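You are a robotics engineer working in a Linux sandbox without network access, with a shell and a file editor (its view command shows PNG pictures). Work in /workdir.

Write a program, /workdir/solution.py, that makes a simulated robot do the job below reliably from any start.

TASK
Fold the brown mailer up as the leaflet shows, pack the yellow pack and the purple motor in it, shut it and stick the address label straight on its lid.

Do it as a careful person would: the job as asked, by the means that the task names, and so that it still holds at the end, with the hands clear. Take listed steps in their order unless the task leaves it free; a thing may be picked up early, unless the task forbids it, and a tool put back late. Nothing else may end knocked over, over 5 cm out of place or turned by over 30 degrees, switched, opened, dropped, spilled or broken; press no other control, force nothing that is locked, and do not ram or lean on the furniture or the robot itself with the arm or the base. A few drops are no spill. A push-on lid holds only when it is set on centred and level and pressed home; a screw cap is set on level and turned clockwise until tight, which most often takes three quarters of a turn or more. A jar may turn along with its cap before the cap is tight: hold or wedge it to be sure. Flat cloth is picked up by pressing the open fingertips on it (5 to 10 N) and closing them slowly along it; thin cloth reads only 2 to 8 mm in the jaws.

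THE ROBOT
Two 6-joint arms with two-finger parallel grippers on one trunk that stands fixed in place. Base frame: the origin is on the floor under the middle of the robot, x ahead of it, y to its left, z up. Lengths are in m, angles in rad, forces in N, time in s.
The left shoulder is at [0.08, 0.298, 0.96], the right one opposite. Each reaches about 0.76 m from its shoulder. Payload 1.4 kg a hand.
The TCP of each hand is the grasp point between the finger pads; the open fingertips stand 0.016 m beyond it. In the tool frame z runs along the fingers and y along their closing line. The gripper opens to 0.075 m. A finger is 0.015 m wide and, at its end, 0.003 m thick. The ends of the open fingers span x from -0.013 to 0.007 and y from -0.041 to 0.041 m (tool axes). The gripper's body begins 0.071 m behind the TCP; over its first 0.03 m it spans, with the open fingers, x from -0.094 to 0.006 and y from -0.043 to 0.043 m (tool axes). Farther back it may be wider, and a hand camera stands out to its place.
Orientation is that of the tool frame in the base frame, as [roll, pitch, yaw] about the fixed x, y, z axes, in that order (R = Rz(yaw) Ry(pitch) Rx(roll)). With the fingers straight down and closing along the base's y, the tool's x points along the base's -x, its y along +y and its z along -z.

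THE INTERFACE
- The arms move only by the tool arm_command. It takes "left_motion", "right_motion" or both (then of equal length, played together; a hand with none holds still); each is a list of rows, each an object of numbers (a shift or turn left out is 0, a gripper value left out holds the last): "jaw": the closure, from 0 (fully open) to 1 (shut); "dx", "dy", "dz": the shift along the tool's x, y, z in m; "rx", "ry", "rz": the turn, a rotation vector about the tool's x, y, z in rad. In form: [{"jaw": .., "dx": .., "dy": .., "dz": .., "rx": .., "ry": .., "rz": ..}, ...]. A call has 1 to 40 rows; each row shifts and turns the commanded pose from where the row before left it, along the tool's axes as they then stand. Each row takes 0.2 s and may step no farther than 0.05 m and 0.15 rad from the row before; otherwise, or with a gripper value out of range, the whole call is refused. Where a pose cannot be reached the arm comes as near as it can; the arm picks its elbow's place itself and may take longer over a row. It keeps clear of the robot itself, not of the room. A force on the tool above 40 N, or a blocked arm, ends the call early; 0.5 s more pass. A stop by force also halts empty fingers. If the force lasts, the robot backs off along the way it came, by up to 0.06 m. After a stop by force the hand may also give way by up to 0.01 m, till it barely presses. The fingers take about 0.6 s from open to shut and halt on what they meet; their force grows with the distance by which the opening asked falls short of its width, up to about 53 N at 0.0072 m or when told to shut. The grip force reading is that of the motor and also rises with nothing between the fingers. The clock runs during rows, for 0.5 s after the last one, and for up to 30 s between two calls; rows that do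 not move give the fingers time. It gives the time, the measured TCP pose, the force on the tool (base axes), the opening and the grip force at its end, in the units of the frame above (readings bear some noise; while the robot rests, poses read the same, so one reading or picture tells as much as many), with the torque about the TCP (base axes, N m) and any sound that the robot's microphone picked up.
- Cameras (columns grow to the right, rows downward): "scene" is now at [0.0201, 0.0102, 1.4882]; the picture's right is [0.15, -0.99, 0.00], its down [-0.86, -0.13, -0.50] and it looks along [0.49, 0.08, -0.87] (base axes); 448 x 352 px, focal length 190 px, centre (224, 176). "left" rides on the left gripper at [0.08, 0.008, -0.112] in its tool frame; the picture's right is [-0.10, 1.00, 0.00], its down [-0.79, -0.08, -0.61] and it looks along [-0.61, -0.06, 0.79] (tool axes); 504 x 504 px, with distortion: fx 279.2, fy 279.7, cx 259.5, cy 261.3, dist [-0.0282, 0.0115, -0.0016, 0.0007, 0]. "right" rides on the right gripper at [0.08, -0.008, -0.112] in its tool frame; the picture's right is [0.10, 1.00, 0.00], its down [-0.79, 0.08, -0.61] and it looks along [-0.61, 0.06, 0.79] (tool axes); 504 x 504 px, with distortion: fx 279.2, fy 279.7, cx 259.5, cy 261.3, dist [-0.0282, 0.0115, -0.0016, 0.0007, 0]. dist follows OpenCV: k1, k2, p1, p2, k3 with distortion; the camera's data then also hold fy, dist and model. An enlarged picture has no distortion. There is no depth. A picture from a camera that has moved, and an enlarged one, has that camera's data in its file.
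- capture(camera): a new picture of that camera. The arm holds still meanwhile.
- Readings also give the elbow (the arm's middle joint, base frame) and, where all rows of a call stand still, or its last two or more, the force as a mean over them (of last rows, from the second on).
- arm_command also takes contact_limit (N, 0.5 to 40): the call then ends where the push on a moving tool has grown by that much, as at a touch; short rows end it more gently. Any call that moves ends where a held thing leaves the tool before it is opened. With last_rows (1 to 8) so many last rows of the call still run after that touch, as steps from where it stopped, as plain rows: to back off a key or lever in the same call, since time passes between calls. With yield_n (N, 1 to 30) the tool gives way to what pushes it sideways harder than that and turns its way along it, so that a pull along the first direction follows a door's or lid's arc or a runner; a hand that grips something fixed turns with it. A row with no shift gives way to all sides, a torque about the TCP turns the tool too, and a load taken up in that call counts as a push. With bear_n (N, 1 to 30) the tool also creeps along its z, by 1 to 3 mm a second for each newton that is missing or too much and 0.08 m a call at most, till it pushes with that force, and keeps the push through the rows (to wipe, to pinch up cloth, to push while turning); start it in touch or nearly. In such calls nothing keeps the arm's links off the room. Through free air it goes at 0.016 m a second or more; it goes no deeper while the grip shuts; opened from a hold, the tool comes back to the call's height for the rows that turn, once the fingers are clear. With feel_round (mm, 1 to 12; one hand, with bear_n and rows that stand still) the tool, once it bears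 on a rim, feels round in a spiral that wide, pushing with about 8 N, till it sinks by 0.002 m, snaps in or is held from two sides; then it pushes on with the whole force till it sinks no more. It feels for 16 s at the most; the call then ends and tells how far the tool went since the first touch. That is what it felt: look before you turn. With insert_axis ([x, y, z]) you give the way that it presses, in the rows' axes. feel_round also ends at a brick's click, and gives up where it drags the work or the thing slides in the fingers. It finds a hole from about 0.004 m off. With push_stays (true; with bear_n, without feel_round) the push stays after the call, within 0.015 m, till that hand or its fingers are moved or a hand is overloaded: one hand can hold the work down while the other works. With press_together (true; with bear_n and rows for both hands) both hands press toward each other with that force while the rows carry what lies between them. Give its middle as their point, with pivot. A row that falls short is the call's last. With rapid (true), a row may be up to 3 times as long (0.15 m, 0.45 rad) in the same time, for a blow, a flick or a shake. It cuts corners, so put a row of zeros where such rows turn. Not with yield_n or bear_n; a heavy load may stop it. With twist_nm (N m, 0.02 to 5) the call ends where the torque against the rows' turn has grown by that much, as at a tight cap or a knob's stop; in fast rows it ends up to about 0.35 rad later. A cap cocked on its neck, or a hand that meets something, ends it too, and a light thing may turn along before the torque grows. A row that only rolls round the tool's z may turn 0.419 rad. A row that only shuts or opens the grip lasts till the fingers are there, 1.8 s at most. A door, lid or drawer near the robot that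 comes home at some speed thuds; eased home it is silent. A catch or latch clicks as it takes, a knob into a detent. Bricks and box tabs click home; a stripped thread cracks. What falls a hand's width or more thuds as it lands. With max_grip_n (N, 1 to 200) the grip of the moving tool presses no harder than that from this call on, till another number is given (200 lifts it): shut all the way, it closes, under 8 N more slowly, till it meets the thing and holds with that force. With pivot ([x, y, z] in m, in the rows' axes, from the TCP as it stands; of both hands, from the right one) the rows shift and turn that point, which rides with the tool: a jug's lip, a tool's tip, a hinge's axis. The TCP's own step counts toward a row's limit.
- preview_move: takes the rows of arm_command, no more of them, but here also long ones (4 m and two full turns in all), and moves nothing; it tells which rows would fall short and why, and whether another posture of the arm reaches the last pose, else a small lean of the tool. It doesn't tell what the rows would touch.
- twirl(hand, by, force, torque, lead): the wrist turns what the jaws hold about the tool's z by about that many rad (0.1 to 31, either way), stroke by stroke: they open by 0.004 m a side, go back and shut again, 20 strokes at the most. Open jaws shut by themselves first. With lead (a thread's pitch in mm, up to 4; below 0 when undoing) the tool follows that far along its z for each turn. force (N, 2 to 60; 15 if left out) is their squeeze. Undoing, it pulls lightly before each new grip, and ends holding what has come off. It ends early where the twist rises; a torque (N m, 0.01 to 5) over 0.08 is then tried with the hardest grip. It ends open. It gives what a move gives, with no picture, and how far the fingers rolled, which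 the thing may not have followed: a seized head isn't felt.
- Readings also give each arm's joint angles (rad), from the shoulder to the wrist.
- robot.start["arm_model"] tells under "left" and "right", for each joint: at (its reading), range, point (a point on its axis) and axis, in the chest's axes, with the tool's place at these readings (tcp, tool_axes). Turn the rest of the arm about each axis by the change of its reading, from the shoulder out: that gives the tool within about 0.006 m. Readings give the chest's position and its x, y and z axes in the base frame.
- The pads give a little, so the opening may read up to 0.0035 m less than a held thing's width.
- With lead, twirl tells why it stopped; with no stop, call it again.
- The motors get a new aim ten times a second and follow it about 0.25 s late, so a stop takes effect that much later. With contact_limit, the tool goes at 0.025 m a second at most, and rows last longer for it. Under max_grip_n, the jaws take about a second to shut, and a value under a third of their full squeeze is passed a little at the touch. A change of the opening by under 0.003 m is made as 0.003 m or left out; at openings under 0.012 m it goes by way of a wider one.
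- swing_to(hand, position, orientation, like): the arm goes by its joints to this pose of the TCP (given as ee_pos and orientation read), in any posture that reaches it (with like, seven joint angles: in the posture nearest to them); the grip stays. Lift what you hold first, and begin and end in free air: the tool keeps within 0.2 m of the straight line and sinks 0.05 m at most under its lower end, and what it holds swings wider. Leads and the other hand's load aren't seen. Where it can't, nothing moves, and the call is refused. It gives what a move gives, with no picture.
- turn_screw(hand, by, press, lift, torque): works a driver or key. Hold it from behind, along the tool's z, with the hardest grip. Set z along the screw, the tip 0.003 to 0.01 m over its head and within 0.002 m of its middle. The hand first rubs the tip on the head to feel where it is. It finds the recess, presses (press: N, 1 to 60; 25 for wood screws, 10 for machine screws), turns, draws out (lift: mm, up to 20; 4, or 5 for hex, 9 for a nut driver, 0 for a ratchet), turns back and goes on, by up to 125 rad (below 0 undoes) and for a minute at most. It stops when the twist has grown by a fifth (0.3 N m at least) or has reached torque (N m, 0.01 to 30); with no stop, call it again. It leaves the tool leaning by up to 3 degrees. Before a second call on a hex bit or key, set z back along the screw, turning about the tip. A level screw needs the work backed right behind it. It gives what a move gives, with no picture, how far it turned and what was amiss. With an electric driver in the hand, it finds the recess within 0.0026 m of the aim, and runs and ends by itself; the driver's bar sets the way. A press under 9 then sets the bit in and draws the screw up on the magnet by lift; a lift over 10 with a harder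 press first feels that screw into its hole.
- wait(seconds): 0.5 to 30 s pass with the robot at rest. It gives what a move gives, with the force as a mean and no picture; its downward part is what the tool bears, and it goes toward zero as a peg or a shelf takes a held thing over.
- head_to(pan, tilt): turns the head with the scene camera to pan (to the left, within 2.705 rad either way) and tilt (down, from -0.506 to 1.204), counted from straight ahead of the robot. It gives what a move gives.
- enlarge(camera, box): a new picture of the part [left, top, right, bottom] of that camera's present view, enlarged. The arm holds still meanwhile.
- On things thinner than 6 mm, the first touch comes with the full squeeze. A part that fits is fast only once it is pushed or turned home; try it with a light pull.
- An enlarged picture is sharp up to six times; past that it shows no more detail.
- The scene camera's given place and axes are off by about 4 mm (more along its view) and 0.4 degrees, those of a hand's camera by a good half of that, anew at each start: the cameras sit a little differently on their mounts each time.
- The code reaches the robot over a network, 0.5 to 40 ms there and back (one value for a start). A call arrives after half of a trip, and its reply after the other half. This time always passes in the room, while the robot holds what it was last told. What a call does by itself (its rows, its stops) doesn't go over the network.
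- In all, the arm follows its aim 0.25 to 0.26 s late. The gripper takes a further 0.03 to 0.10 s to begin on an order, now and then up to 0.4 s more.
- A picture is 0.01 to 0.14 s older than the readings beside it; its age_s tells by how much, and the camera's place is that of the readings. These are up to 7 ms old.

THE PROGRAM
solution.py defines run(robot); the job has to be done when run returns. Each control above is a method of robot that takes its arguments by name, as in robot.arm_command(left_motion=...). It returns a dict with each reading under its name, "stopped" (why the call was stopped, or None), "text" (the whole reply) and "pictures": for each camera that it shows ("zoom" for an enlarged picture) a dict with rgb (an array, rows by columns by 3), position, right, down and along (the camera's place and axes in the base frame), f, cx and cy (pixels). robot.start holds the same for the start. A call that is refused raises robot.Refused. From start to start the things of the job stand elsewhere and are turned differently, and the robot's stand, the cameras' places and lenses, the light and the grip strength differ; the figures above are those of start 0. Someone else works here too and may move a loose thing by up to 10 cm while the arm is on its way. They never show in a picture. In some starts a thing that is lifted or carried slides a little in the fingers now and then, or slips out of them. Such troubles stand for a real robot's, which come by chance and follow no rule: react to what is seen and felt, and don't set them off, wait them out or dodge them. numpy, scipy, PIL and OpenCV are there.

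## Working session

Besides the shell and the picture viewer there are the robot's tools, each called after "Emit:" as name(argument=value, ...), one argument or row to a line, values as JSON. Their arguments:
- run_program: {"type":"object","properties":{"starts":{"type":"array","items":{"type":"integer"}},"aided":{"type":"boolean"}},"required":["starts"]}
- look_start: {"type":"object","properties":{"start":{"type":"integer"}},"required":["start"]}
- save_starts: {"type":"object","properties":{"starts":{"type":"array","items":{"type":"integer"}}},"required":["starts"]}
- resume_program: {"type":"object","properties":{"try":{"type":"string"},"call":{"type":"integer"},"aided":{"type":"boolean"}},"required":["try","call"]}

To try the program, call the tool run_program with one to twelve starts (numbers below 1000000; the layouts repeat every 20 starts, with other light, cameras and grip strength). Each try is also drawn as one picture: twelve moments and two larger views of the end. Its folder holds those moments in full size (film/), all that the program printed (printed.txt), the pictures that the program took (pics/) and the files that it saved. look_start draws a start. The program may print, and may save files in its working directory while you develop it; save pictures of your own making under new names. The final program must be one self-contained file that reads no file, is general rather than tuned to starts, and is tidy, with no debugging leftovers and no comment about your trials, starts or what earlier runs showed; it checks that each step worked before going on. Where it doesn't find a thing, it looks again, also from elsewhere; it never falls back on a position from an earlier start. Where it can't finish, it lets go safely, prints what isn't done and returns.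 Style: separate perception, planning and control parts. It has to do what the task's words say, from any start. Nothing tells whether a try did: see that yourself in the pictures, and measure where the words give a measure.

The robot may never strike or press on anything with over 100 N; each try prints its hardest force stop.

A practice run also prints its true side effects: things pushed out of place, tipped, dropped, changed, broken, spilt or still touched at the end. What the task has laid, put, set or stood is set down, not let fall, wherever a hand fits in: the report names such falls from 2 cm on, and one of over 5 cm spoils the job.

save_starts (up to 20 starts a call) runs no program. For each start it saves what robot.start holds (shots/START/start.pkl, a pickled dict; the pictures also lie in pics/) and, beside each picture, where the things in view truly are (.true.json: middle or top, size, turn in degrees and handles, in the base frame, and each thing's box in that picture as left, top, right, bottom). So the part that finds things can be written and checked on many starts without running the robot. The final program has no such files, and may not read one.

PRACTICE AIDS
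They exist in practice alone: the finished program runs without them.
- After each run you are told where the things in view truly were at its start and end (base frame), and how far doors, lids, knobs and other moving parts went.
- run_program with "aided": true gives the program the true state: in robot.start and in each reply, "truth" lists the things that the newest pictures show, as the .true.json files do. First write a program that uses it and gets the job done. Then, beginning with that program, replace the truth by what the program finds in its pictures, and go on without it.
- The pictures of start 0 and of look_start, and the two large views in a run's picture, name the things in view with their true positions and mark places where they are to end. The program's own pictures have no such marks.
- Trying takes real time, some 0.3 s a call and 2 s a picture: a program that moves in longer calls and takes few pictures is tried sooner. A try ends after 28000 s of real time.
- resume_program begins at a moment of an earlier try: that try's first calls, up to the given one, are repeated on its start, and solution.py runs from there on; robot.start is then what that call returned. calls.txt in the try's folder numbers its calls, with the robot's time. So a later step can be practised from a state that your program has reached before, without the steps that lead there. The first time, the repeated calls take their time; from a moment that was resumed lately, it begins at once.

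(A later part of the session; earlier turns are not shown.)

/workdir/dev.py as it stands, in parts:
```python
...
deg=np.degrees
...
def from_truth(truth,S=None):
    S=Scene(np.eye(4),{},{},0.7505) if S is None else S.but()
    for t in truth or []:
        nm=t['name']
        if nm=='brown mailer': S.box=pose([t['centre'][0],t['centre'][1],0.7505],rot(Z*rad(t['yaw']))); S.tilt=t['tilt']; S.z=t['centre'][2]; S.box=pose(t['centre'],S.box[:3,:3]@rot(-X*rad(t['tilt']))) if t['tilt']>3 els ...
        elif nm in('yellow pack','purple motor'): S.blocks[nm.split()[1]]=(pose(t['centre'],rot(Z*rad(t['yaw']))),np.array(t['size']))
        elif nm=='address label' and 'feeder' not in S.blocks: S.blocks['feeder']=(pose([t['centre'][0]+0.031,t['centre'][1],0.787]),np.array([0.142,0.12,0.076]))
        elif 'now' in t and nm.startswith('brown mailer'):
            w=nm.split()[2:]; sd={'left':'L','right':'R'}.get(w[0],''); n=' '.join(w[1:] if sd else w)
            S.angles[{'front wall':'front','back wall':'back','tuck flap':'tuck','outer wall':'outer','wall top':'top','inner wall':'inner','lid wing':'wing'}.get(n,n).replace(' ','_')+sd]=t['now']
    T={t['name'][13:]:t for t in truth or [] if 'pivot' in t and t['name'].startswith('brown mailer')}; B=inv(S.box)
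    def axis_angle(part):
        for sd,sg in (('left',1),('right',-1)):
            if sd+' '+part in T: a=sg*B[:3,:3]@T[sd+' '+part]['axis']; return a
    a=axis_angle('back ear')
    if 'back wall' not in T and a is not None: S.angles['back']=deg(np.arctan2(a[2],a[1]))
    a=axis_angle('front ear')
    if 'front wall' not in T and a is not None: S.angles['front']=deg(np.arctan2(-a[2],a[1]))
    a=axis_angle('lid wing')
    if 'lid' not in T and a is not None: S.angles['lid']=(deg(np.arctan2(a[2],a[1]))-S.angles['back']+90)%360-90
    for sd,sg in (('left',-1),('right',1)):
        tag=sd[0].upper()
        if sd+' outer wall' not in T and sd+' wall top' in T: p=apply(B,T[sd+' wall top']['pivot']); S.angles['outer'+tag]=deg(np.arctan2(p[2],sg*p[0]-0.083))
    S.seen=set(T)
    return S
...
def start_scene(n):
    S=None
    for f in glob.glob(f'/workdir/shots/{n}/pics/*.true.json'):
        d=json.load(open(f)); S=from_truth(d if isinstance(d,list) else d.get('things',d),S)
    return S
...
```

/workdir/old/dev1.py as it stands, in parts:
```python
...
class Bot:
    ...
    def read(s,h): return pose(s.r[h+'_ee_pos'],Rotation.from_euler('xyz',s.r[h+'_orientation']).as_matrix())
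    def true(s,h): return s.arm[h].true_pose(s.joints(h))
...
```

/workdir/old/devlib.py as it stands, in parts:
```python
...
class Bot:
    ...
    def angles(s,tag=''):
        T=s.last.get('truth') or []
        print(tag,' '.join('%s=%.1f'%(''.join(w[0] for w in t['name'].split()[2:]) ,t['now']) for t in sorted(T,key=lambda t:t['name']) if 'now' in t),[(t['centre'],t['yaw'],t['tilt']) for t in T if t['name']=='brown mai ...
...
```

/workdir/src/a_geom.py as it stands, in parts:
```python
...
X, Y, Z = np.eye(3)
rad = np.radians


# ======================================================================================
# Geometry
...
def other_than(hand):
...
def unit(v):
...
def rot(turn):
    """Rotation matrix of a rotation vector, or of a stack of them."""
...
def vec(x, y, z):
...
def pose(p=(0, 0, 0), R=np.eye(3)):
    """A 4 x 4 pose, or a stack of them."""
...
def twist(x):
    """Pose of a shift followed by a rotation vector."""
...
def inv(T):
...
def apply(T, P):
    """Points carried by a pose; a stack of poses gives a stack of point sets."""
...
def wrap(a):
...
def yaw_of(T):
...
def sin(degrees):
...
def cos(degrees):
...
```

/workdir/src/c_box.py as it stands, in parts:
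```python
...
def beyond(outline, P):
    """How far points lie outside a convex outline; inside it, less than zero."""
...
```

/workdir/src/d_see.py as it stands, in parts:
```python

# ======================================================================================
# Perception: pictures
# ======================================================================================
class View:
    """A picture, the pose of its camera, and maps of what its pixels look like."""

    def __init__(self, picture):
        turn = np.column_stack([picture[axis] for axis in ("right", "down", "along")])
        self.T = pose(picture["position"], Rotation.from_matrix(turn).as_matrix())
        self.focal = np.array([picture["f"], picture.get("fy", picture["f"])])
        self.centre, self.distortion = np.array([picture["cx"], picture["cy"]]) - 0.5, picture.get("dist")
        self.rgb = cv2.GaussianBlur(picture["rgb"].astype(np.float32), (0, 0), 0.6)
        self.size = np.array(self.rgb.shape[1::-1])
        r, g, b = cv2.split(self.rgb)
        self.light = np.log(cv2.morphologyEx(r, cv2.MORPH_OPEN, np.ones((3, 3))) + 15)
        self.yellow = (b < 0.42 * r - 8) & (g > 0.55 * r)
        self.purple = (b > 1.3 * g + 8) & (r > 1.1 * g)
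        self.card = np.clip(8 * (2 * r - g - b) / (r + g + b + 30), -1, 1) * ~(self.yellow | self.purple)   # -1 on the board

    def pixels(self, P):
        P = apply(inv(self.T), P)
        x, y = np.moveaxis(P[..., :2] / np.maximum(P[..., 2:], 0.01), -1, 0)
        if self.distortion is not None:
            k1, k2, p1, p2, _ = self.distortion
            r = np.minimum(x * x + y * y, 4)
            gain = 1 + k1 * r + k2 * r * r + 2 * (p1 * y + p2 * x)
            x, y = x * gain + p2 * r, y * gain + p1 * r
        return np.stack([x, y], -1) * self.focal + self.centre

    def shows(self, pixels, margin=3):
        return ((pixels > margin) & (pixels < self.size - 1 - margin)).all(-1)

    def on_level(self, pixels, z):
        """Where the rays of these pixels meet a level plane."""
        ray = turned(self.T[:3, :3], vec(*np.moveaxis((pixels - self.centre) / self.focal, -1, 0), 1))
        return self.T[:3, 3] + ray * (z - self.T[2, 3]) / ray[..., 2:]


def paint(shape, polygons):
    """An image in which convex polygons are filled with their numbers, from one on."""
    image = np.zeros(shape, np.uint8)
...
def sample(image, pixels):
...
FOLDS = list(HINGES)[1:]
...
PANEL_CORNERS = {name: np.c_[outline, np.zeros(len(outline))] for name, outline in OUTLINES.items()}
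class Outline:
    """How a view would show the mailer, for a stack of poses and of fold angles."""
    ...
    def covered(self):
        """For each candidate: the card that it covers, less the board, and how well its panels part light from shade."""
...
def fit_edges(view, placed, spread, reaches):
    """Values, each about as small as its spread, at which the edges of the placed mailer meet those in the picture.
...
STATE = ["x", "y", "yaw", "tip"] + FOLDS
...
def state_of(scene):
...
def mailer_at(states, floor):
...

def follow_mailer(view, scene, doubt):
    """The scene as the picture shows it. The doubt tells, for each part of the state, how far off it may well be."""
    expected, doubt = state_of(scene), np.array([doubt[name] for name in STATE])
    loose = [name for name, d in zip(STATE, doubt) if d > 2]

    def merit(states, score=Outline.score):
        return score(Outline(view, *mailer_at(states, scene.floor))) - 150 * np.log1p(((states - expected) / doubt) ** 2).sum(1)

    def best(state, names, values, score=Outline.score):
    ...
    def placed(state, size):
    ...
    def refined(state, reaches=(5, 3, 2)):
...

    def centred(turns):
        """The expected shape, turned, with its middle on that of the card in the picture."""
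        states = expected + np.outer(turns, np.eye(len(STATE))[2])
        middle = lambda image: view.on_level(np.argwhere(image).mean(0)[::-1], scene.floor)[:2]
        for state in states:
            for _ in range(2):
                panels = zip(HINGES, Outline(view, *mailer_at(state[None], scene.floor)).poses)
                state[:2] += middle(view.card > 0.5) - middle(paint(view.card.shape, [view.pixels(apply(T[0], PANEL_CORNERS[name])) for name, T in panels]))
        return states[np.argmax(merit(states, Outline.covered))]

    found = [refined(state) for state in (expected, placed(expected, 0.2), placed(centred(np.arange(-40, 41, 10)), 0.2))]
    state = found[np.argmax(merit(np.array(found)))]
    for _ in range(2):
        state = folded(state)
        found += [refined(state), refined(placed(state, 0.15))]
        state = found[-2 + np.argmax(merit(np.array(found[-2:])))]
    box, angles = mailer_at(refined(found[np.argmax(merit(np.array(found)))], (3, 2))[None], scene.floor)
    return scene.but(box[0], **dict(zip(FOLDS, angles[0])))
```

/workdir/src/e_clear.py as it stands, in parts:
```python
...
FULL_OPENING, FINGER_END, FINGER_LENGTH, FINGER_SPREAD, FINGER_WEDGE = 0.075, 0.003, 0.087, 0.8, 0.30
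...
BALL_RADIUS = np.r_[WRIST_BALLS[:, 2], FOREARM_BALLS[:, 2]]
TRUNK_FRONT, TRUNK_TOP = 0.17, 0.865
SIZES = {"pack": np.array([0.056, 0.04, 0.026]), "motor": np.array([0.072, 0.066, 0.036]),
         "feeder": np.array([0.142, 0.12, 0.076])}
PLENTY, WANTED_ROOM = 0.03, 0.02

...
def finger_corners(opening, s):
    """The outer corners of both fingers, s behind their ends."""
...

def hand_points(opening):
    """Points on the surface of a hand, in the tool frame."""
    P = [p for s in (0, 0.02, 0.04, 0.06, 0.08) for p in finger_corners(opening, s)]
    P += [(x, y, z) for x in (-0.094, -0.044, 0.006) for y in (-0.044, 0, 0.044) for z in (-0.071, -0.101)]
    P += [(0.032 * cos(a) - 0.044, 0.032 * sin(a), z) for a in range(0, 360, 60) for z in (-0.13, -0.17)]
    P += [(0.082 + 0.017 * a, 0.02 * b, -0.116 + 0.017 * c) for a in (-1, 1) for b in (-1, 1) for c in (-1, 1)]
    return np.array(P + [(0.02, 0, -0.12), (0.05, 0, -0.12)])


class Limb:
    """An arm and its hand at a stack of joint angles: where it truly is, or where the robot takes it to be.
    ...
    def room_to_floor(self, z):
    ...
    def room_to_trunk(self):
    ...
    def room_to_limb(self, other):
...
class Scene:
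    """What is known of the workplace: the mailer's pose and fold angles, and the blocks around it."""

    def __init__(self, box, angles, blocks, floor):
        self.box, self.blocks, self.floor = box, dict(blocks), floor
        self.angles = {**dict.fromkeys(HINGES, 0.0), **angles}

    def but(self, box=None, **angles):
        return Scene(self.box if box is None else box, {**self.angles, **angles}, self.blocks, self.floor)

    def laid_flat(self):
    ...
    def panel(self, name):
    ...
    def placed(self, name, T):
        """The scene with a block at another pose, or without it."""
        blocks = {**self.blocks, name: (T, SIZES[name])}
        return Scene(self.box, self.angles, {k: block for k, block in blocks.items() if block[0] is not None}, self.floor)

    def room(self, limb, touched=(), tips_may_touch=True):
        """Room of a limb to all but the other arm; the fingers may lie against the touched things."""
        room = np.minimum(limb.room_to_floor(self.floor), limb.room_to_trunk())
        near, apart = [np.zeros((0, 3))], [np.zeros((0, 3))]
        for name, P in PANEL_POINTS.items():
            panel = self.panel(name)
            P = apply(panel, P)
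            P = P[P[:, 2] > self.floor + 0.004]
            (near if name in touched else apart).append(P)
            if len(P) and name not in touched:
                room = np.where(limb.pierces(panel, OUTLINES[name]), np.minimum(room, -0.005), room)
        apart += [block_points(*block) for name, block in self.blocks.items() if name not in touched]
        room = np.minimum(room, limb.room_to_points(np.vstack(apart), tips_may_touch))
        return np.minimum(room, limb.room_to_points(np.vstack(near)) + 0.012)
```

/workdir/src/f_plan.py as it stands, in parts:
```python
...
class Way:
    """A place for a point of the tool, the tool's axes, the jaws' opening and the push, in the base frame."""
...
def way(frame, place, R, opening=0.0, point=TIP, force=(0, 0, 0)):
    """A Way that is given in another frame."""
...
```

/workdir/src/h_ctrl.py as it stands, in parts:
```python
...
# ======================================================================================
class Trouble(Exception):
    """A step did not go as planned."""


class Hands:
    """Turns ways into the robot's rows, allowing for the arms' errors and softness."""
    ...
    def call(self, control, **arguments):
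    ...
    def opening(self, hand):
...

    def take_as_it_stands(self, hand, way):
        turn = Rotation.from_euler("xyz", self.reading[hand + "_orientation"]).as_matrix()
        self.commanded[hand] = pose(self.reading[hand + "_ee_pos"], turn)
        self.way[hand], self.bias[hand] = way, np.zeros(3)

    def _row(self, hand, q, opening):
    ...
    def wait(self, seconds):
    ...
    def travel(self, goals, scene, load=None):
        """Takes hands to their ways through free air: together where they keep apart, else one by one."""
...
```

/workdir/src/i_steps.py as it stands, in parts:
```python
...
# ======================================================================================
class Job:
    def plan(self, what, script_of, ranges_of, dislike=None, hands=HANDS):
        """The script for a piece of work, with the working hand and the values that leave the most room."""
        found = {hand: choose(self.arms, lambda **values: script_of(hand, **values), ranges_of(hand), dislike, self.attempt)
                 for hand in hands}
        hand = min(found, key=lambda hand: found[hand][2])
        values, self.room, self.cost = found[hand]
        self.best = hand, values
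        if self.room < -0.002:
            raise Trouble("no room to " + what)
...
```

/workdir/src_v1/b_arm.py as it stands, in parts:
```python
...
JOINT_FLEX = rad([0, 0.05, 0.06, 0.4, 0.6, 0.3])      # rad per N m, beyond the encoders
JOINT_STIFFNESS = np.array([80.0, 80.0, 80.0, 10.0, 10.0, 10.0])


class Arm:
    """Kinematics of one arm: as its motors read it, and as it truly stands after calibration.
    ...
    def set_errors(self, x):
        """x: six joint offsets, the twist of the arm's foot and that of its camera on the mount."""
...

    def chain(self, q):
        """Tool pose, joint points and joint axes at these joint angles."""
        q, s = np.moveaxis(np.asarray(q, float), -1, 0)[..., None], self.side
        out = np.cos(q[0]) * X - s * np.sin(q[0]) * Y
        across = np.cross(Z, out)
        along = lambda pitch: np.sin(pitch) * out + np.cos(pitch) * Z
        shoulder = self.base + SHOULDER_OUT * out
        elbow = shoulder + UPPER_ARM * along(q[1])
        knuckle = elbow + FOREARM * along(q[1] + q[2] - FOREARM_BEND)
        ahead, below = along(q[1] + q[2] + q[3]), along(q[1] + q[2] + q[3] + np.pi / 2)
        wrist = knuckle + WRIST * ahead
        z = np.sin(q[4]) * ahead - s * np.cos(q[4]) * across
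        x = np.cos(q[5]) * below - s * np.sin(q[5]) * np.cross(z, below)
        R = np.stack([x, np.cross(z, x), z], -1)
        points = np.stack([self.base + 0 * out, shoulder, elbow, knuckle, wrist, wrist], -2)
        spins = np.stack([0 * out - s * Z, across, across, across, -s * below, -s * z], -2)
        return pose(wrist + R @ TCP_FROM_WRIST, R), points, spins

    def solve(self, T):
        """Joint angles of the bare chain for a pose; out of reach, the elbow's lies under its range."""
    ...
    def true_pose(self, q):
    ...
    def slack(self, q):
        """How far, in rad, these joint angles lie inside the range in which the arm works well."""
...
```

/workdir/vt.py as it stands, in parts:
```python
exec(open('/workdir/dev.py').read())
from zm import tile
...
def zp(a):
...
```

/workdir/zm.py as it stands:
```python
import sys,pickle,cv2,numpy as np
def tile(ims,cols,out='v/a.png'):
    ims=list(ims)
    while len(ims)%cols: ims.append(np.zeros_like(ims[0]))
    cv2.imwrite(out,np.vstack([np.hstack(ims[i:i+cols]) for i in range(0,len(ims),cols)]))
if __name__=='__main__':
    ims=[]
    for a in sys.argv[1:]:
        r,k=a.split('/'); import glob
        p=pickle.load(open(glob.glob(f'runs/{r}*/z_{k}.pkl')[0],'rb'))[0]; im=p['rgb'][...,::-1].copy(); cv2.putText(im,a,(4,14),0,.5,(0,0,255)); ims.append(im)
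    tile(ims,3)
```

View /workdir/v/a.png

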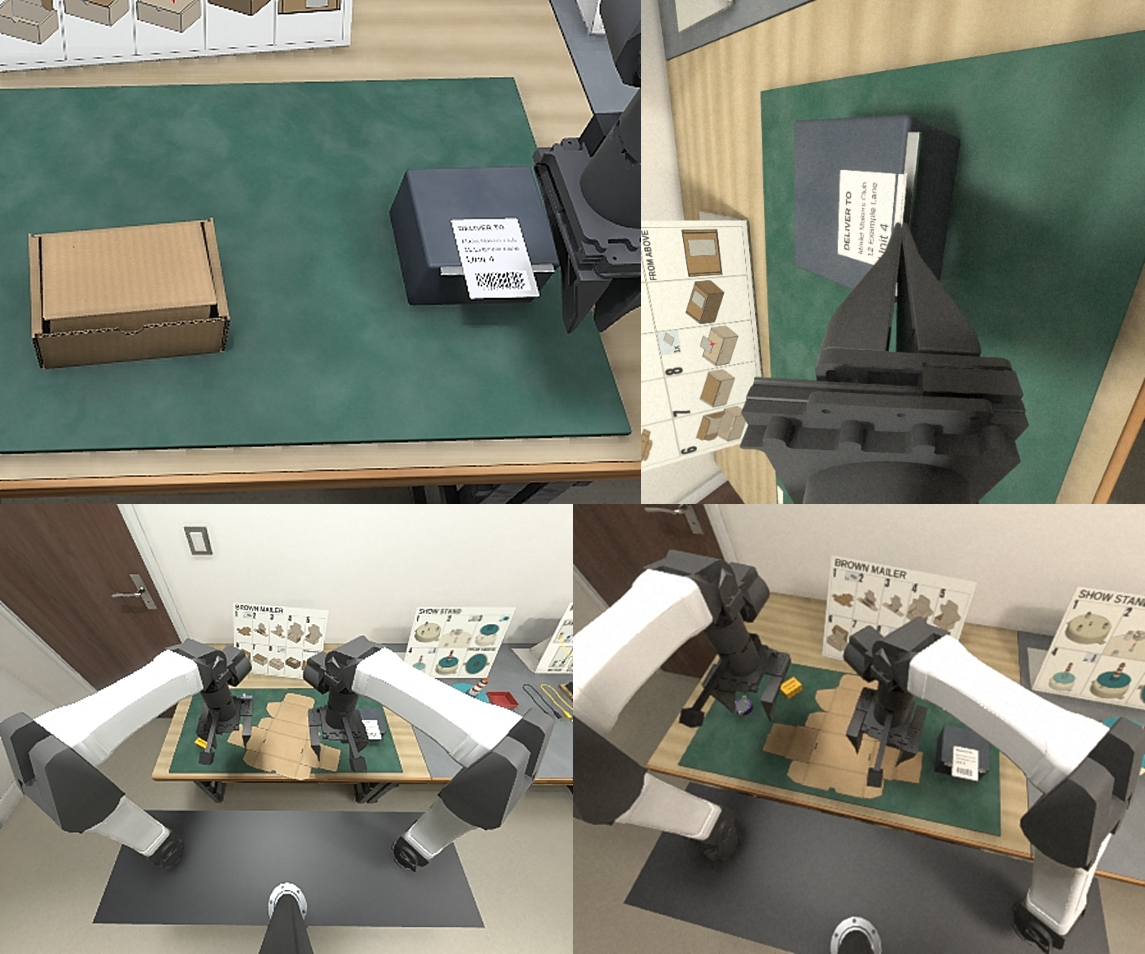

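```bash
cd /workdir && python3 - <<'E'
import json,glob
for n in (3,9,12):
  for f in glob.glob(f'shots/{n}/pics/*.true.json'):
    d=json.load(open(f))
    for t in (d if isinstance(d,list) else d['things']):
        if not t['name'].startswith(('brown mailer','yellow','purple','address')): print(n,t)
s=open('/workdir/src/d_see.py').read()
s=s.replace('''        self.card = np.clip(''','''        self.white = (np.minimum(r, b) > 0.8 * self.rgb.max(-1)) & (g > 1.35 * np.median(g))
        self.card = np.clip(''')
a=s.index("    def centred(turns):"); b=s.index("    found = [refined(state) for state in (exp")
s=s[:a]+s[b:]
s=s.replace("centred(np.arange(-40, 41, 10))","centred(view, scene, np.arange(-40, 41, 10))")
s=s.replace('''def follow_mailer(''','''def mailer_mask(view, scene, names=HINGES):
    return paint(view.card.shape, [view.pixels(apply(scene.panel(name), PANEL_CORNERS[name])) for name in names]) > 0


def centred(view, scene, turns):
    """The state of the mailer, turned by the best of these angles, with its middle on that of the card in the picture."""
    def middle(image):
        return view.on_level(np.argwhere(image[::3, ::3])[:, ::-1] * 3, scene.floor)[:, :2].mean(0)

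    if (view.card > 0.8).sum() < 1000:
        raise Trouble("the mailer is not in sight")
    states = state_of(scene) + np.outer(turns, np.eye(len(STATE))[2])
    for _ in range(2):
        poses = Outline(view, *mailer_at(states, scene.floor)).poses
        shapes = zip(*[view.pixels(apply(T, PANEL_CORNERS[name])) for name, T in zip(HINGES, poses)])
        states[:, :2] += middle(view.card > 0.8) - np.array([middle(paint(view.card.shape, shape)) for shape in shapes])
    return states[np.argmax(Outline(view, *mailer_at(states, scene.floor)).covered())]


def fit_blank(view, placed, spread, reach):
    """As fit_edges for the flat blank, which has to show well."""
    x, off = fit_edges(view, lambda x: (placed(x), np.zeros((len(x), len(FOLDS)))), spread, np.r_[np.geomspace(reach, 2, 7).round(), 2])
    if np.isfinite(off).sum() < 45 or np.nanmedian(np.abs(off)) > 0.4:
        raise Trouble("the flat mailer does not show well")
    return x


def follow_mailer(''')
s+='''

# ======================================================================================
# Perception: the board, the goods and the label
# ======================================================================================
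def block(low, high):
    return np.array(np.meshgrid(*zip(low, high))).reshape(3, -1).T


SIZES = {"pack": np.array([0.056, 0.04, 0.026]), "motor": np.array([0.072, 0.066, 0.036]), "feeder": np.array([0.12, 0.142, 0.076])}
MOTOR_BODY = np.array([(0.023 * cos(a) - 0.013, 0.023 * sin(a), z) for a in range(0, 360, 20) for z in (-0.018, 0.002)])
MOTOR_PLUG = block((0.01, -0.013, -0.012), (0.028, 0.013, 0))
LABEL = block((-0.03, -0.04, 0), (0.03, 0.04, 0))
LABEL_ON_FEEDER = pose([0, -0.031, 0.037])
FEEDER_BODY = block((-0.06, -0.016, -0.075), (0.06, 0.102, 0))


def blobs(mask, least):
    """The pixels of each patch of a mask that is large enough, the largest first."""
    _, numbers, stats, _ = cv2.connectedComponentsWithStats(np.uint8(mask))
    return [np.argwhere(numbers == k)[:, ::-1] for k in np.argsort(-stats[:, 4]) if k and stats[k, 4] >= least]


def closed(mask, size):
    return cv2.morphologyEx(np.uint8(mask), cv2.MORPH_CLOSE, cv2.getStructuringElement(cv2.MORPH_ELLIPSE, (int(size) | 1,) * 2)) > 0


def find_board(view, z):
    """The corners of the green board, or None."""
    green = (view.card < -0.8) & (view.rgb[..., 1] > 1.04 * view.rgb[..., 2])
    found = blobs(cv2.morphologyEx(np.uint8(green), cv2.MORPH_OPEN, np.ones((5, 5))), 2000)
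    if not found:
        return None
    P = view.on_level(np.vstack([pixels for pixels in found if len(pixels) > 0.2 * len(found[0])]), z)
    return np.c_[cv2.boxPoints(cv2.minAreaRect(np.float32(P[:, :2]))), [z] * 4]


def fit_shape(view, parts, middle, yaws):
    """The level pose at which the parts of a thing, each corners and a map of the pixels that speak for them, fit best,
    and how well (up to 1). The search starts with the first part at this middle."""
    def poses(values):
        return pose(vec(*values.T[:2], middle[2]), rot(vec(0, 0, rad(values[:, 2])))) @ pose(-parts[0][0].mean(0))

    def tally(T):
        masks = [(paint(image.shape, [view.pixels(apply(T, corners))]), image) for corners, image in parts]
        return np.sum([np.array([cv2.mean(image, mask)[0], 1]) * cv2.countNonZero(mask) for mask, image in masks], 0)

    def best(values):
        score = np.array([tally(T)[0] for T in poses(values)])
        return values[np.argmax(score)]

    found = best(np.array([(*middle[:2], yaw) for yaw in yaws]))
    for step in np.vstack([np.diag([0.002, 0.002, 5]) * size for size in (1, 0.5, 0.25, 0.15)]):
        found = best(found + np.outer([0, -1, 1, -2, 2, -3, 3], step))
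    T = poses(found[None])[0]
    score, area = tally(T)
    return T, score / max(area, 1)


def find_item(view, name, floor, hidden=False):
    """The pose of the pack or the motor, which stands at this height, or None."""
    colour = view.yellow if name == "pack" else view.purple
    per_metre = view.focal[0] / (view.T[2, 3] - floor)
    found = blobs(closed(colour, 0.01 * per_metre), (0.012 * per_metre) ** 2)
    if not found:
        return None
    against = np.float32(np.abs(view.card) > 0.7) * np.logical_not(hidden)
    if name == "pack":
        parts = [(block(-SIZES[name] / 2, SIZES[name] / 2), np.where(closed(colour, 0.01 * per_metre), 1, -against))]
    else:
        body = paint(colour.shape, found[:1]) > 0
        parts = [(MOTOR_BODY, np.where(body, 1, -against)), (MOTOR_PLUG, np.where(view.white & ~body, 1, -against))]
    middle = (found[0].min(0) + found[0].max(0)) / 2
    T, fit = fit_shape(view, parts, view.on_level(middle, floor + SIZES[name][2] / 2 + parts[0][0][:, 2].mean()), range(0, 360, 10))
    return T if fit > 0.3 else None


def find_label(view, z, over, on_feeder=True):
    """The pose of the label, which lies at this height over an area, or None."""
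    per_metre = view.focal[0] / (view.T[2, 3] - z)
    white = closed(view.white, 0.012 * per_metre)
    parts = [(LABEL, np.float32(2 * white - 1))]
    if on_feeder:
        parts.append((FEEDER_BODY, np.float32(np.where(view.rgb[..., 1] > 1.04 * view.rgb[..., 2], -0.3, 0.3) * ~white)))
    middles = [view.on_level(pixels.mean(0), z) for pixels in blobs(white, (0.035 * per_metre) ** 2)]
    found = [fit_shape(view, parts, middle, range(0, 360, 15)) for middle in middles if beyond(over[:, :2], middle) < 0.02]
    T, fit = max(found, key=lambda pair: pair[1], default=(None, 0))
    return T if fit > 0.2 else None
'''
open('/workdir/src/d_see.py','w').write(s)
s=open('/workdir/src/e_clear.py').read()
a=s.index("SIZES = {"); b=s.index("PLENTY, WANTED")
open('/workdir/src/e_clear.py','w').write(s[:a]+s[b:])
s=open('/workdir/src/h_ctrl.py').read()
t='''class Trouble(Exception):
    """A step did not go as planned."""


'''
open('/workdir/src/h_ctrl.py','w').write(s.replace(t,''))
s=open('/workdir/src/a_geom.py').read()
open('/workdir/src/a_geom.py','w').write(s.replace("rad = np.radians\n\n\n","rad = np.radians\n\n\n"+t))
s=open('/workdir/dev.py').read()
s=s.replace("(pose([t['centre'][0]+0.031,t['centre'][1],0.787]),np.array([0.142,0.12,0.076]))","(pose([t['centre'][0]+0.031,t['centre'][1],0.787],rot(-Z*np.pi/2)),SIZES['feeder'])")
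open('/workdir/dev.py','w').write(s)
E
cat > /tmp/d.py <<'E'
exec(open('/workdir/vt.py').read())
p,q,o,truth=zp('047/002'); S0=from_truth(truth,start_scene(3)); v=View(p)
x=fit_blank(v,lambda x:S0.box@twist(x),np.r_[[.01]*3,.02,.02,.05],16); FIX=S0.box@inv(S0.box@twist(x))
board=np.array([[.49,-.01,.749]])+np.array([[-.205,-.425,0],[.205,-.425,0],[.205,.425,0],[-.205,.425,0]])
for a in '047/002 055/133 068/209 066/204 066/216 069/221 069/233 070/222 070/235 071/274 071/282 071/325'.split():
    p,q,o,truth=zp(a); v=View(p); v.T=FIX@v.T; out=[]
    for t in truth:
        n=t['name'].split()[-1]; t0=time.time()
        if n in('pack','motor'): T=find_item(v,n,t['foot_top_z'][0])
        elif n=='label': T=find_label(v,t['centre'][2],board,t['centre'][1]<-.2)
        else: continue
        out.append('%s %s'%(n,T is not None and '%s %.0f'%(np.round((T[:2,3]-t['centre'][:2])*1e3,1),deg(wrap(yaw_of(T)-rad(t['yaw']))))))
    print(a,out,'%.2f'%(time.time()-t0))
E
python3 /tmp/d.py
```

```text
9 {'name': 'parcel board', 'centre': [0.438, 0.134, 0.744], 'size': [0.86, 0.42, 0.009], 'yaw': -89.0, 'tilt': 0, 'foot_top_z': [0.74, 0.749], 'box': [82, 124, 335, 260]}
9 {'name': 'parcel board', 'centre': [0.438, 0.134, 0.744], 'size': [0.86, 0.42, 0.009], 'yaw': -89.0, 'tilt': 0, 'foot_top_z': [0.74, 0.749], 'box': [-1, 91, 521, 330]}
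9 {'name': 'parcel board', 'centre': [0.438, 0.134, 0.744], 'size': [0.86, 0.42, 0.009], 'yaw': -89.0, 'tilt': 0, 'foot_top_z': [0.74, 0.749], 'box': [-2, 23, 513, 320]}
047/002 ['pack False', 'motor [1.6 0.9] -0', 'label False'] 0.00
055/133 ['pack [-1.4  0.4] 176', 'motor False', 'label False'] 0.00
068/209 ['pack False', 'motor [2.  0.6] -1', 'label False'] 0.00
066/204 ['pack [ 5.8 -0.3] -4', 'motor False', 'label False'] 0.00
066/216 ['pack [ 0.8 -0.4] -4', 'motor False', 'label False'] 0.00
069/221 ['pack [1.6 0.6] -6', 'motor [1.2 0.2] -2', 'label False'] 0.00
069/233 ['pack [1.3 0.5] -6', 'motor False', 'label False'] 0.00
070/222 ['pack [ 1.6 -0.3] -2', 'motor [1.2 0.2] -2', 'label False'] 0.00
070/235 ['pack [ 0.6 -0.2] -2', 'motor False', 'label False'] 0.00
071/274 ['pack [ 1.2 -0.2] -0', 'motor False', 'label False'] 0.00
071/282 ['pack False', 'motor False', 'label [-0.3  0.4] -1'] 0.00
071/325 ['pack False', 'motor False', 'label [-0.2  0.2] -180'] 0.00
```

```bash
cd /workdir && python3 - <<'E'
s=open('/workdir/src/e_clear.py').read()
s=s.replace('''    def __init__(self, box, angles, blocks, floor):
        self.box, self.blocks, self.floor = box, dict(blocks), floor
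''','''    def __init__(self, box, angles, blocks, floor, board=None):
        self.box, self.blocks, self.floor, self.board = box, dict(blocks), floor, board
''').replace("self.blocks, self.floor)\n","self.blocks, self.floor, self.board)\n").replace("is not None}, self.floor)","is not None}, self.floor, self.board)")
s=s.replace('''        room = np.minimum(limb.room_to_floor(self.floor), limb.room_to_trunk())
''','''        room = np.minimum(limb.room_to_floor(self.floor), limb.room_to_trunk())
        if self.board is not None:
            room = np.minimum(room, self.board[:, 0].max() + BEHIND_BOARD - limb.points[..., 0].max(-1))
''').replace("TRUNK_FRONT, TRUNK_TOP = 0.17, 0.865\n","TRUNK_FRONT, TRUNK_TOP = 0.17, 0.865\nBEHIND_BOARD = 0.05        # the leaflet stands this far behind the board\n")
open('/workdir/src/e_clear.py','w').write(s)
s=open('/workdir/src/f_plan.py').read()
s+='''

def viewpoints(arm, scene, other, view, camera, count=7):
    """Joint angles, as unlike each other as can be, from which a hand's camera (at this pose on the tool) sees the blank."""
    rng, middle = np.random.default_rng(0), apply(scene.box, BACK_CREASE)
    home = np.degrees(np.arctan2(*(arm.base - middle)[1::-1]))
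    T = pose(middle + rng.uniform((-0.2, -0.2, 0.08), (0.12, 0.2, 0.17), (5000, 3)),
             aim(*rng.uniform((0, 0, home - 130), (360, 60, home + 130), (5000, 3)).T))
    T = T[arm.slack(arm.solve(T)) > 0.2]
    pixels = view.pixels(apply(view.T @ inv(T @ camera) @ scene.box, EDGE_POINT[EDGE_CUT]))
    seen = (view.shows(pixels, 25) & (sample(np.float32(view.hidden), pixels) < 0.5)).mean(1)
    q = arm.solve(T[np.argsort(-seen)[:max((seen > 0.55).sum(), 60)]])
    limb = Limb(arm, q, 0)
    q = q[np.minimum(scene.room(limb, tips_may_touch=False), limb.room_to_limb(other) - 0.02) > 0.029]
    chosen = [0]
    for _ in range(count - 1):
        chosen.append(np.argmax(cdist(q, q[chosen]).min(1)))
    for k in range(1, count):
        chosen[k:] = sorted(chosen[k:], key=lambda later: np.linalg.norm(q[later] - q[chosen[k - 1]]))
    return q[chosen]
'''
open('/workdir/src/f_plan.py','w').write(s)
s=open('/workdir/src/b_arm.py').read()
s=s.replace('''    def chain(self, q):''','''    def calibrate(self, q, seen):
        """Finds the errors from readings of the joints and the poses at which the camera saw the tool then."""
        def misfit(x):
            self.set_errors(x * USUAL_ERRORS)
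            off = inv(np.array(seen)) @ self.true_pose(np.array(q)) @ self.mount
            return np.r_[off[:, :3, 3].ravel() / 0.001, Rotation.from_matrix(off[:, :3, :3]).as_rotvec().ravel() / 0.006, x]
        return misfit(least_squares(misfit, self.errors / USUAL_ERRORS, loss="soft_l1").x)

    def chain(self, q):''').replace("JOINT_STIFFNESS = np.array([80.0, 80.0, 80.0, 10.0, 10.0, 10.0])\n","JOINT_STIFFNESS = np.array([80.0, 80.0, 80.0, 10.0, 10.0, 10.0])\nUSUAL_ERRORS = np.repeat([0.008, 0.06, 0.01, 0.01, 0.003, 0.004], 3)\n")
open('/workdir/src/b_arm.py','w').write(s)
s=open('/workdir/src/h_ctrl.py').read()
s=s.replace('''    def take_as_it_stands(self, hand, way):
        turn = Rotation.from_euler("xyz", self.reading[hand + "_orientation"]).as_matrix()
        self.commanded[hand] = pose(self.reading[hand + "_ee_pos"], turn)
        self.way[hand], self.bias[hand] = way, np.zeros(3)
''','''    def pose_as_read(self, hand):
        return pose(self.reading[hand + "_ee_pos"], Rotation.from_euler("xyz", self.reading[hand + "_orientation"]).as_matrix())

    def take_as_it_stands(self, hand, way):
        self.commanded[hand], self.way[hand], self.bias[hand] = self.pose_as_read(hand), way, np.zeros(3)
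''')
s+='''

# ======================================================================================
# Control: taking pictures
# ======================================================================================
class Eyes:
    """Takes pictures and gives them the true poses of their cameras."""

    def __init__(self, hands):
        self.hands, self.mount, self.board = hands, np.eye(4), None
        self.whole = View(hands.robot.start["pictures"]["scene"])

    def turn_head(self, pan, tilt):
        self.hands.call("head_to", pan=pan, tilt=tilt)
        self.whole = View(self.hands.call("capture", camera="scene")["pictures"]["scene"])

    def zoom(self, P, margin):
        """An enlarged picture from the head that shows these points with a margin (m) round them."""
        size, pixels = self.whole.size, self.whole.pixels(np.vstack([P + margin * (X + Y), P - margin * (X + Y)]))
        half = np.clip((np.ptp(pixels, axis=0) / size).max(), 1 / 8, 1) * size / 2
        middle = np.clip((pixels.min(0) + pixels.max(0)) / 2, half, size - half)
        box = np.r_[middle - half, middle + half].round().astype(int).tolist()
        view = View(self.hands.call("enlarge", camera="scene", box=box)["pictures"]["zoom"])
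        view.T = view.T @ self.mount
        return self._masked(view)

    def from_hand(self, hand):
        """A picture from a hand's camera, and that camera's pose on the tool as it is given."""
        view = View(self.hands.call("capture", camera=hand)["pictures"][hand])
        camera = inv(self.hands.pose_as_read(hand)) @ view.T
        view.T = self.hands.pose(hand) @ self.hands.arms[hand].mount @ camera
        return self._masked(view), camera

    def _masked(self, view):
        """The table has the colour of card, so only what shows against the board counts; nor do the hands."""
        parts = [apply(self.hands.pose(hand), part) for hand in HANDS for part in hand_parts(self.hands.opening(hand))]
        ahead = [view.pixels(P) for P in parts if apply(inv(view.T), P)[:, 2].min() > 0.02]
        view.hidden = cv2.dilate(paint(view.card.shape, ahead), np.ones((9, 9))) > 0
        view.card *= ~view.hidden
        if self.board is not None:
            rim = np.linspace(self.board, np.roll(self.board, 1, 0), 30).reshape(-1, 3)
            view.card *= paint(view.card.shape, [view.pixels(rim)])
        return view
'''
open('/workdir/src/h_ctrl.py','w').write(s)
s=open('/workdir/src/e_clear.py').read()
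s=s.replace('''def hand_points(opening):''','''def hand_parts(opening):
    """The corners of each finger and of the hand's body."""
    fingers = np.array(finger_corners(opening, 0) + finger_corners(opening, FINGER_LENGTH))
    fingers = np.vstack([fingers, np.clip(fingers, (-1, -opening / 2 - 1e-6, -1), (1, opening / 2 + 1e-6, 1))])
    return fingers[fingers[:, 1] < 0], fingers[fingers[:, 1] > 0], block((-0.094, -0.048, -0.13), (0.006, 0.048, -0.071))


def hand_points(opening):''')
open('/workdir/src/e_clear.py','w').write(s)
s=open('/workdir/src/i_steps.py').read()
s=s.replace("class Job:\n",'class Steps:\n')
open('/workdir/src/i_steps.py','w').write(s)
E
cat > src/j_job.py <<'E'


# ======================================================================================
# The job as a whole
# ======================================================================================
BENCH_HEIGHT = 0.75        # only a first guess: the size of the blank in the picture gives the true one
WITHIN_REACH = block((0.17, -0.55, BENCH_HEIGHT), (0.85, 0.62, BENCH_HEIGHT))


class Job(Steps):
    def __init__(self, robot):
        self.arms = {hand: Arm(robot.start, hand) for hand in HANDS}
        self.hands = Hands(robot, self.arms)
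        self.eyes = Eyes(self.hands)
        self.scene = Scene(pose([0.4, 0, BENCH_HEIGHT]), {}, {}, BENCH_HEIGHT)
        self.attempt, self.clicked = 0, set()

    def aside(self, hand):
        return Way(pose([0.27, 0.52 if hand == "left" else -0.48, BENCH_HEIGHT + 0.21], DOWN))

    def survey(self):
        """Finds the board and the flat blank, which also shows how the head's camera is tilted."""
        self.eyes.board = None
        self.eyes.board = find_board(self.eyes.zoom(WITHIN_REACH, 0), BENCH_HEIGHT)
        if self.eyes.board is None:
            raise Trouble("the board is not in sight")
        overview = self.eyes.zoom(self.eyes.board, 0.03)
        box = mailer_at(centred(overview, self.scene, np.arange(0, 360, 6))[None], BENCH_HEIGHT)[0][0]
        view = self.eyes.zoom(apply(box, EDGE_POINT), 0.04)
        box = box @ twist(fit_blank(view, lambda x: box @ twist(x), np.array([0.015, 0.015, 0.01, 0.015, 0.015, 0.06]), 24))
        floor = box[2, 3]
        level = pose(box[:3, 3], rot(Z * yaw_of(box)))
        self.eyes.mount = self.eyes.mount @ inv(view.T) @ level @ inv(box) @ view.T
        overview.T = level @ inv(box) @ overview.T
        self.eyes.board = find_board(overview, floor)
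        self.scene = Scene(level, {}, {}, floor, self.eyes.board)
        for name in SIZES:
            self.find(name, overview)

    def find(self, name, view):
        floor = self.scene.floor - CARD / 2
        if name == "feeder":
            T = find_label(view, floor - FEEDER_BODY[:, 2].min(), self.scene.board)
            T = T if T is None else T @ inv(LABEL_ON_FEEDER)
        else:
            T = find_item(view, name, floor, view.hidden)
        if T is not None:
            self.scene = self.scene.placed(name, T)
        return T is not None

    def calibrate(self, hand):
        """Shows the blank to a hand's camera from several postures, to learn where that hand truly is."""
        arm, joints, seen = self.arms[hand], [], []
        view, camera = self.eyes.from_hand(hand)
        for q in viewpoints(arm, self.scene, self.hands.limb(other_than(hand)), view, camera, self.views):
            self.hands.travel({hand: Way(arm.chain(q)[0])}, self.scene)
            self.hands.wait(0.5)
            view, camera = self.eyes.from_hand(hand)
            tool = view.T @ inv(camera)
            try:
                x = fit_blank(view, lambda x: tool @ inv(twist(x)) @ inv(tool) @ self.scene.box, np.repeat([0.02, 0.07], 3), 16 if len(seen) > 1 else 48)
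            except Trouble:
                continue
            joints.append(arm.solve(self.hands.pose_as_read(hand)))
            seen.append(tool @ twist(x))
            self.misfit = arm.calibrate(joints, seen)
        self.hands.travel({hand: self.aside(hand)}, self.scene)
    views = 7
E
cat > dev.py <<'E'
import pickle,time,os,glob,json,sys,types,traceback
os.environ.setdefault('OMP_NUM_THREADS','1'); os.environ.setdefault('OPENBLAS_NUM_THREADS','1')
sol=sys.modules['sol']=types.ModuleType('sol')
for f in sorted(glob.glob(os.environ.get('SRC','/workdir/src')+'/[a-z]_*.py'))+['/workdir/devjob.py']: exec(compile(open(f).read(),f,'exec'),vars(sol))
globals().update({k:v for k,v in vars(sol).items() if not k.startswith('__')})
cv2.setNumThreads(1)
E
python3 - <<'E'
import re
old=open('/workdir/src_v1/../dry.py').read()
E
git -C /workdir status 2>&1 | head -1; ls runs/071_start3 | head -20; cat runs/071_start3/calls.txt | tail -3
```

```text
bash: line 300: git: command not found
c_296_right.pkl
c_298_right.pkl
c_300_right.pkl
c_302_right.pkl
c_304_right.pkl
calls.txt
film
film.png
mark_3_728.80.pkl
mark_3_764.60.pkl
mark_3_808.50.pkl
mark_3_846.10.pkl
pics
printed.txt
solution.py
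track.pkl
z_274.pkl
z_281.pkl
z_282.pkl
z_306.pkl
325 846.1 s enlarge
326 866.6 s wait
327 866.6 s enlarge
```

```bash
cd /workdir && cat > devjob.py <<'E'
import pickle,time,os,glob,json,sys,traceback
np.set_printoptions(precision=4,suppress=True,linewidth=200)
deg=np.degrees
def cached_arms(n):
    st=pickle.load(open(f'/workdir/shots/{n}/start.pkl','rb')); A={h:Arm(st,h) for h in HANDS}
    return st,A
def from_truth(truth,S=None):
    S=Scene(np.eye(4),{},{},0.7505) if S is None else S.but()
    for t in truth or []:
        nm=t['name']
        if nm=='brown mailer': S.box=pose([t['centre'][0],t['centre'][1],0.7505],rot(Z*rad(t['yaw']))); S.tilt=t['tilt']; S.z=t['centre'][2]; S.box=pose(t['centre'],S.box[:3,:3]@rot(-X*rad(t['tilt']))) if t['tilt']>1 else S.box
        elif nm in('yellow pack','purple motor'): S.blocks[nm.split()[1]]=(pose(t['centre'],rot(Z*rad(t['yaw']))),np.array(t['size']))
        elif nm=='address label' and 'feeder' not in S.blocks: S.blocks['feeder']=(pose([t['centre'][0]+0.031,t['centre'][1],0.787],rot(-Z*np.pi/2)),SIZES['feeder'])
        elif 'now' in t and nm.startswith('brown mailer'):
            w=nm.split()[2:]; sd={'left':'L','right':'R'}.get(w[0],''); n=' '.join(w[1:] if sd else w)
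            S.angles[{'front wall':'front','back wall':'back','tuck flap':'tuck','outer wall':'outer','wall top':'top','inner wall':'inner','lid wing':'wing'}.get(n,n).replace(' ','_')+sd]=t['now']
    T={t['name'][13:]:t for t in truth or [] if 'pivot' in t and t['name'].startswith('brown mailer')}; B=inv(S.box)
    def axis_angle(part):
        for sd,sg in (('left',1),('right',-1)):
            if sd+' '+part in T: a=sg*B[:3,:3]@T[sd+' '+part]['axis']; return a
    a=axis_angle('back ear')
    if 'back wall' not in T and a is not None: S.angles['back']=deg(np.arctan2(a[2],a[1]))
    a=axis_angle('front ear')
    if 'front wall' not in T and a is not None: S.angles['front']=deg(np.arctan2(-a[2],a[1]))
    a=axis_angle('lid wing')
    if 'lid' not in T and a is not None: S.angles['lid']=(deg(np.arctan2(a[2],a[1]))-S.angles['back']+90)%360-90
    for sd,sg in (('left',-1),('right',1)):
        tag=sd[0].upper()
        if sd+' outer wall' not in T and sd+' wall top' in T: p=apply(B,T[sd+' wall top']['pivot']); S.angles['outer'+tag]=deg(np.arctan2(p[2],sg*p[0]-0.083))
    return S
def true_state(truth):
    """state vector with nan for what the truth leaves out"""
    S=from_truth(truth,Scene(np.eye(4)*np.nan,dict.fromkeys(HINGES,np.nan),{},0.7505))
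    w=[t for t in truth if 'lid wing' in t['name']]
    if w and np.isnan(S.angles['back']):
        B=inv(S.box); a=B[:3,:3]@w[0]['axis']*(1 if 'left' in w[0]['name'] else -1); p=apply(B,w[0]['pivot'])-BACK_CREASE-0.0497*unit(a); tot=deg(np.arctan2(a[2],a[1]))%360
        b=deg(np.arctan2(p[2],p[1])); tot-=360*(tot>300)
        if abs(b-tot)<4: p=apply(B,w[0]['pivot'])-BACK_CREASE; b=tot=deg(np.arctan2(p[2],p[1]))
        S.angles.update(back=b,lid=tot-b)
    return state_of(S)
def start_scene(n):
    S=None
    for f in glob.glob(f'/workdir/shots/{n}/pics/*.true.json'):
        d=json.load(open(f)); S=from_truth(d if isinstance(d,list) else d.get('things',d),S)
    f=S.blocks['feeder'][0][:3,3]; S.board=np.array([f[0]-0.031+0.072,f[1]+0.315,.7505])+np.array([[-.21,-.43,0],[.21,-.43,0],[.21,.43,0],[-.21,.43,0]])
    return S
def fmt(d): return ' '.join('%s=%.3g'%kv for kv in d.items())
def log(*a):
    if 'DRY' in os.environ: print(*a)
    else:
        with open('log.txt','a') as f: print(*a,file=f)
_Hands=Hands
class Hands(_Hands):
    n=0; truth=None
    def call(s,c,**a):
        r=_Hands.call(s,c,**a); s.n+=1; s.truth=r.get('truth',s.truth)
        odd=[l for l in r['text'].split('\n') if l and not l.startswith(('t:','left_','right_','chest','head','truth','left joints allow','right joints allow'))]
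        if odd and c in('arm_command','wait'): log('   TEXT',s.n,c,str(odd)[:250])
        if c in('enlarge','capture') and 'DRY' not in os.environ:
            p=dict(next(iter(r['pictures'].values()))); p['rgb']=cv2.imencode('.png',p['rgb'])[1]
            pickle.dump((p,{k:v for k,v in s.reading.items() if k not in('pictures','truth')},s.truth,a),open('p_%03d.pkl'%s.n,'wb'))
        return r
    def __getstate__(s): return {**{k:v for k,v in vars(s).items() if k!='robot'},'reading':{k:v for k,v in s.reading.items() if k!='pictures'}}
def load_pic(f):
    p,reading,truth,a=pickle.load(open(f,'rb')); p['rgb']=cv2.imdecode(p['rgb'],1); return p,reading,truth,a
Eyes.__getstate__=lambda s:{**vars(s),'whole':slim(s.whole)}
def slim(v):
    w=View.__new__(View); vars(w).update({k:x for k,x in vars(v).items() if np.size(x)<100}); return w
_route=route
def route(*a,**k):
    t=time.process_time(); r=_route(*a,**k)
    if time.process_time()-t>1 or r is None: log('   route',a[0].hand,r and len(r),'%.1fs'%(time.process_time()-t))
    return r
E
cat > solution.py <<'E'
exec(open('/workdir/dev.py').read())
def run(robot):
    j=Job(robot); j.views=12
    try:
        j.hands.travel({h:j.aside(h) for h in HANDS},j.scene)
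        j.survey()
        for n,(T,s) in j.scene.blocks.items(): j.eyes.zoom(T[None,:3,3],0.09)
        for h in HANDS: j.calibrate(h); log(h,j.arms[h].errors,j.misfit[:-18].std(),len(j.misfit))
    except Exception: log(traceback.format_exc()); print('EXC')
    pickle.dump(j,open('job.pkl','wb'))
E
cat > /tmp/e.py <<'E'
exec(open('/workdir/dev.py').read())
class R:
    def __init__(s,n): s.start=pickle.load(open(f'shots/{n}/start.pkl','rb'))
    def capture(s,camera): return dict(s.start)
    def enlarge(s,camera,box):
        p=dict(s.start['pictures']['scene']); l,t,r,b=box; k=448/(r-l); p['rgb']=cv2.warpAffine(p['rgb'],np.array([[k,0,-k*l+k/2-.5],[0,k,-k*t+k/2-.5]]),(448,352),flags=cv2.INTER_CUBIC); p['f']*=k; p['cx']=(p['cx']-l)*k; p['cy']=(p['cy']-t)*k
        return dict(s.start,pictures={'zoom':p})
os.environ['DRY']='1'
from zm import tile
ims=[]
for n in range(0,20,2):
    j=Job(R(n)); S=start_scene(n); t=time.time()
    try: j.survey(); print(n,(state_of(j.scene)-state_of(S))[:3],j.scene.floor,list(j.scene.blocks))
    except Trouble as e: print(n,e)
    for h in HANDS:
        v,c=j.eyes.from_hand(h); o=other_than(h); q=viewpoints(j.arms[h],S,Limb(j.arms[o],j.arms[o].solve(j.aside(o).T)[None],0),v,c,7)
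    print(time.time()-t,q.std(0))
print(q.round(2)); v.rgb[v.hidden,0]=255; cv2.imwrite('v/a.png',v.rgb[...,::-1])
E
python3 /tmp/e.py
```

```text
0 the flat mailer does not show well
0.48787665367126465 [0.4051 0.2145 0.4795 0.5689 0.6718 1.4238]
2 the flat mailer does not show well
0.5203554630279541 [0.4381 0.3755 0.5909 0.5283 0.791  1.2922]
4 the flat mailer does not show well
0.5364079475402832 [0.3649 0.2494 0.4874 0.5892 0.6502 1.1362]
6 the flat mailer does not show well
0.4190082550048828 [0.4366 0.3129 0.6152 0.7773 0.6125 1.2805]
8 the flat mailer does not show well
0.43301820755004883 [0.4063 0.3496 0.5593 0.6195 0.6822 1.038 ]
10 the flat mailer does not show well
0.3563039302825928 [0.3762 0.3861 0.6973 0.6163 0.6375 1.3419]
12 the flat mailer does not show well
0.372295618057251 [0.4559 0.2749 0.4708 0.5626 0.7131 1.2056]
14 the flat mailer does not show well
0.3461949825286865 [0.4007 0.3723 0.6706 0.5671 0.6367 1.2863]
16 the board is not in sight
0.1768949031829834 [0.3054 0.3492 0.6313 0.5456 0.5646 1.3454]
18 the flat mailer does not show well
0.5087924003601074 [0.4167 0.317  0.6355 0.6608 0.6409 1.2632]
[[-0.17  0.29  2.1   0.64  0.78 -0.14]
 [ 0.3   0.2   2.41  0.05  0.93 -1.65]
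 [ 0.96  0.53  2.16 -0.02  2.42 -1.45]
 [ 0.89  0.2   2.39 -0.26  2.15  0.19]
 [ 1.08  0.41  2.29 -0.38  2.3   1.85]
 [ 0.66  0.82  0.95  1.31  1.67  1.32]
 [ 0.94  1.1   0.82  1.32  2.36 -1.13]][ WARN:0@5.307] global loadsave.cpp:1063 imwrite_ Unsupported depth image for selected encoder is fallbacked to CV_8U.
```

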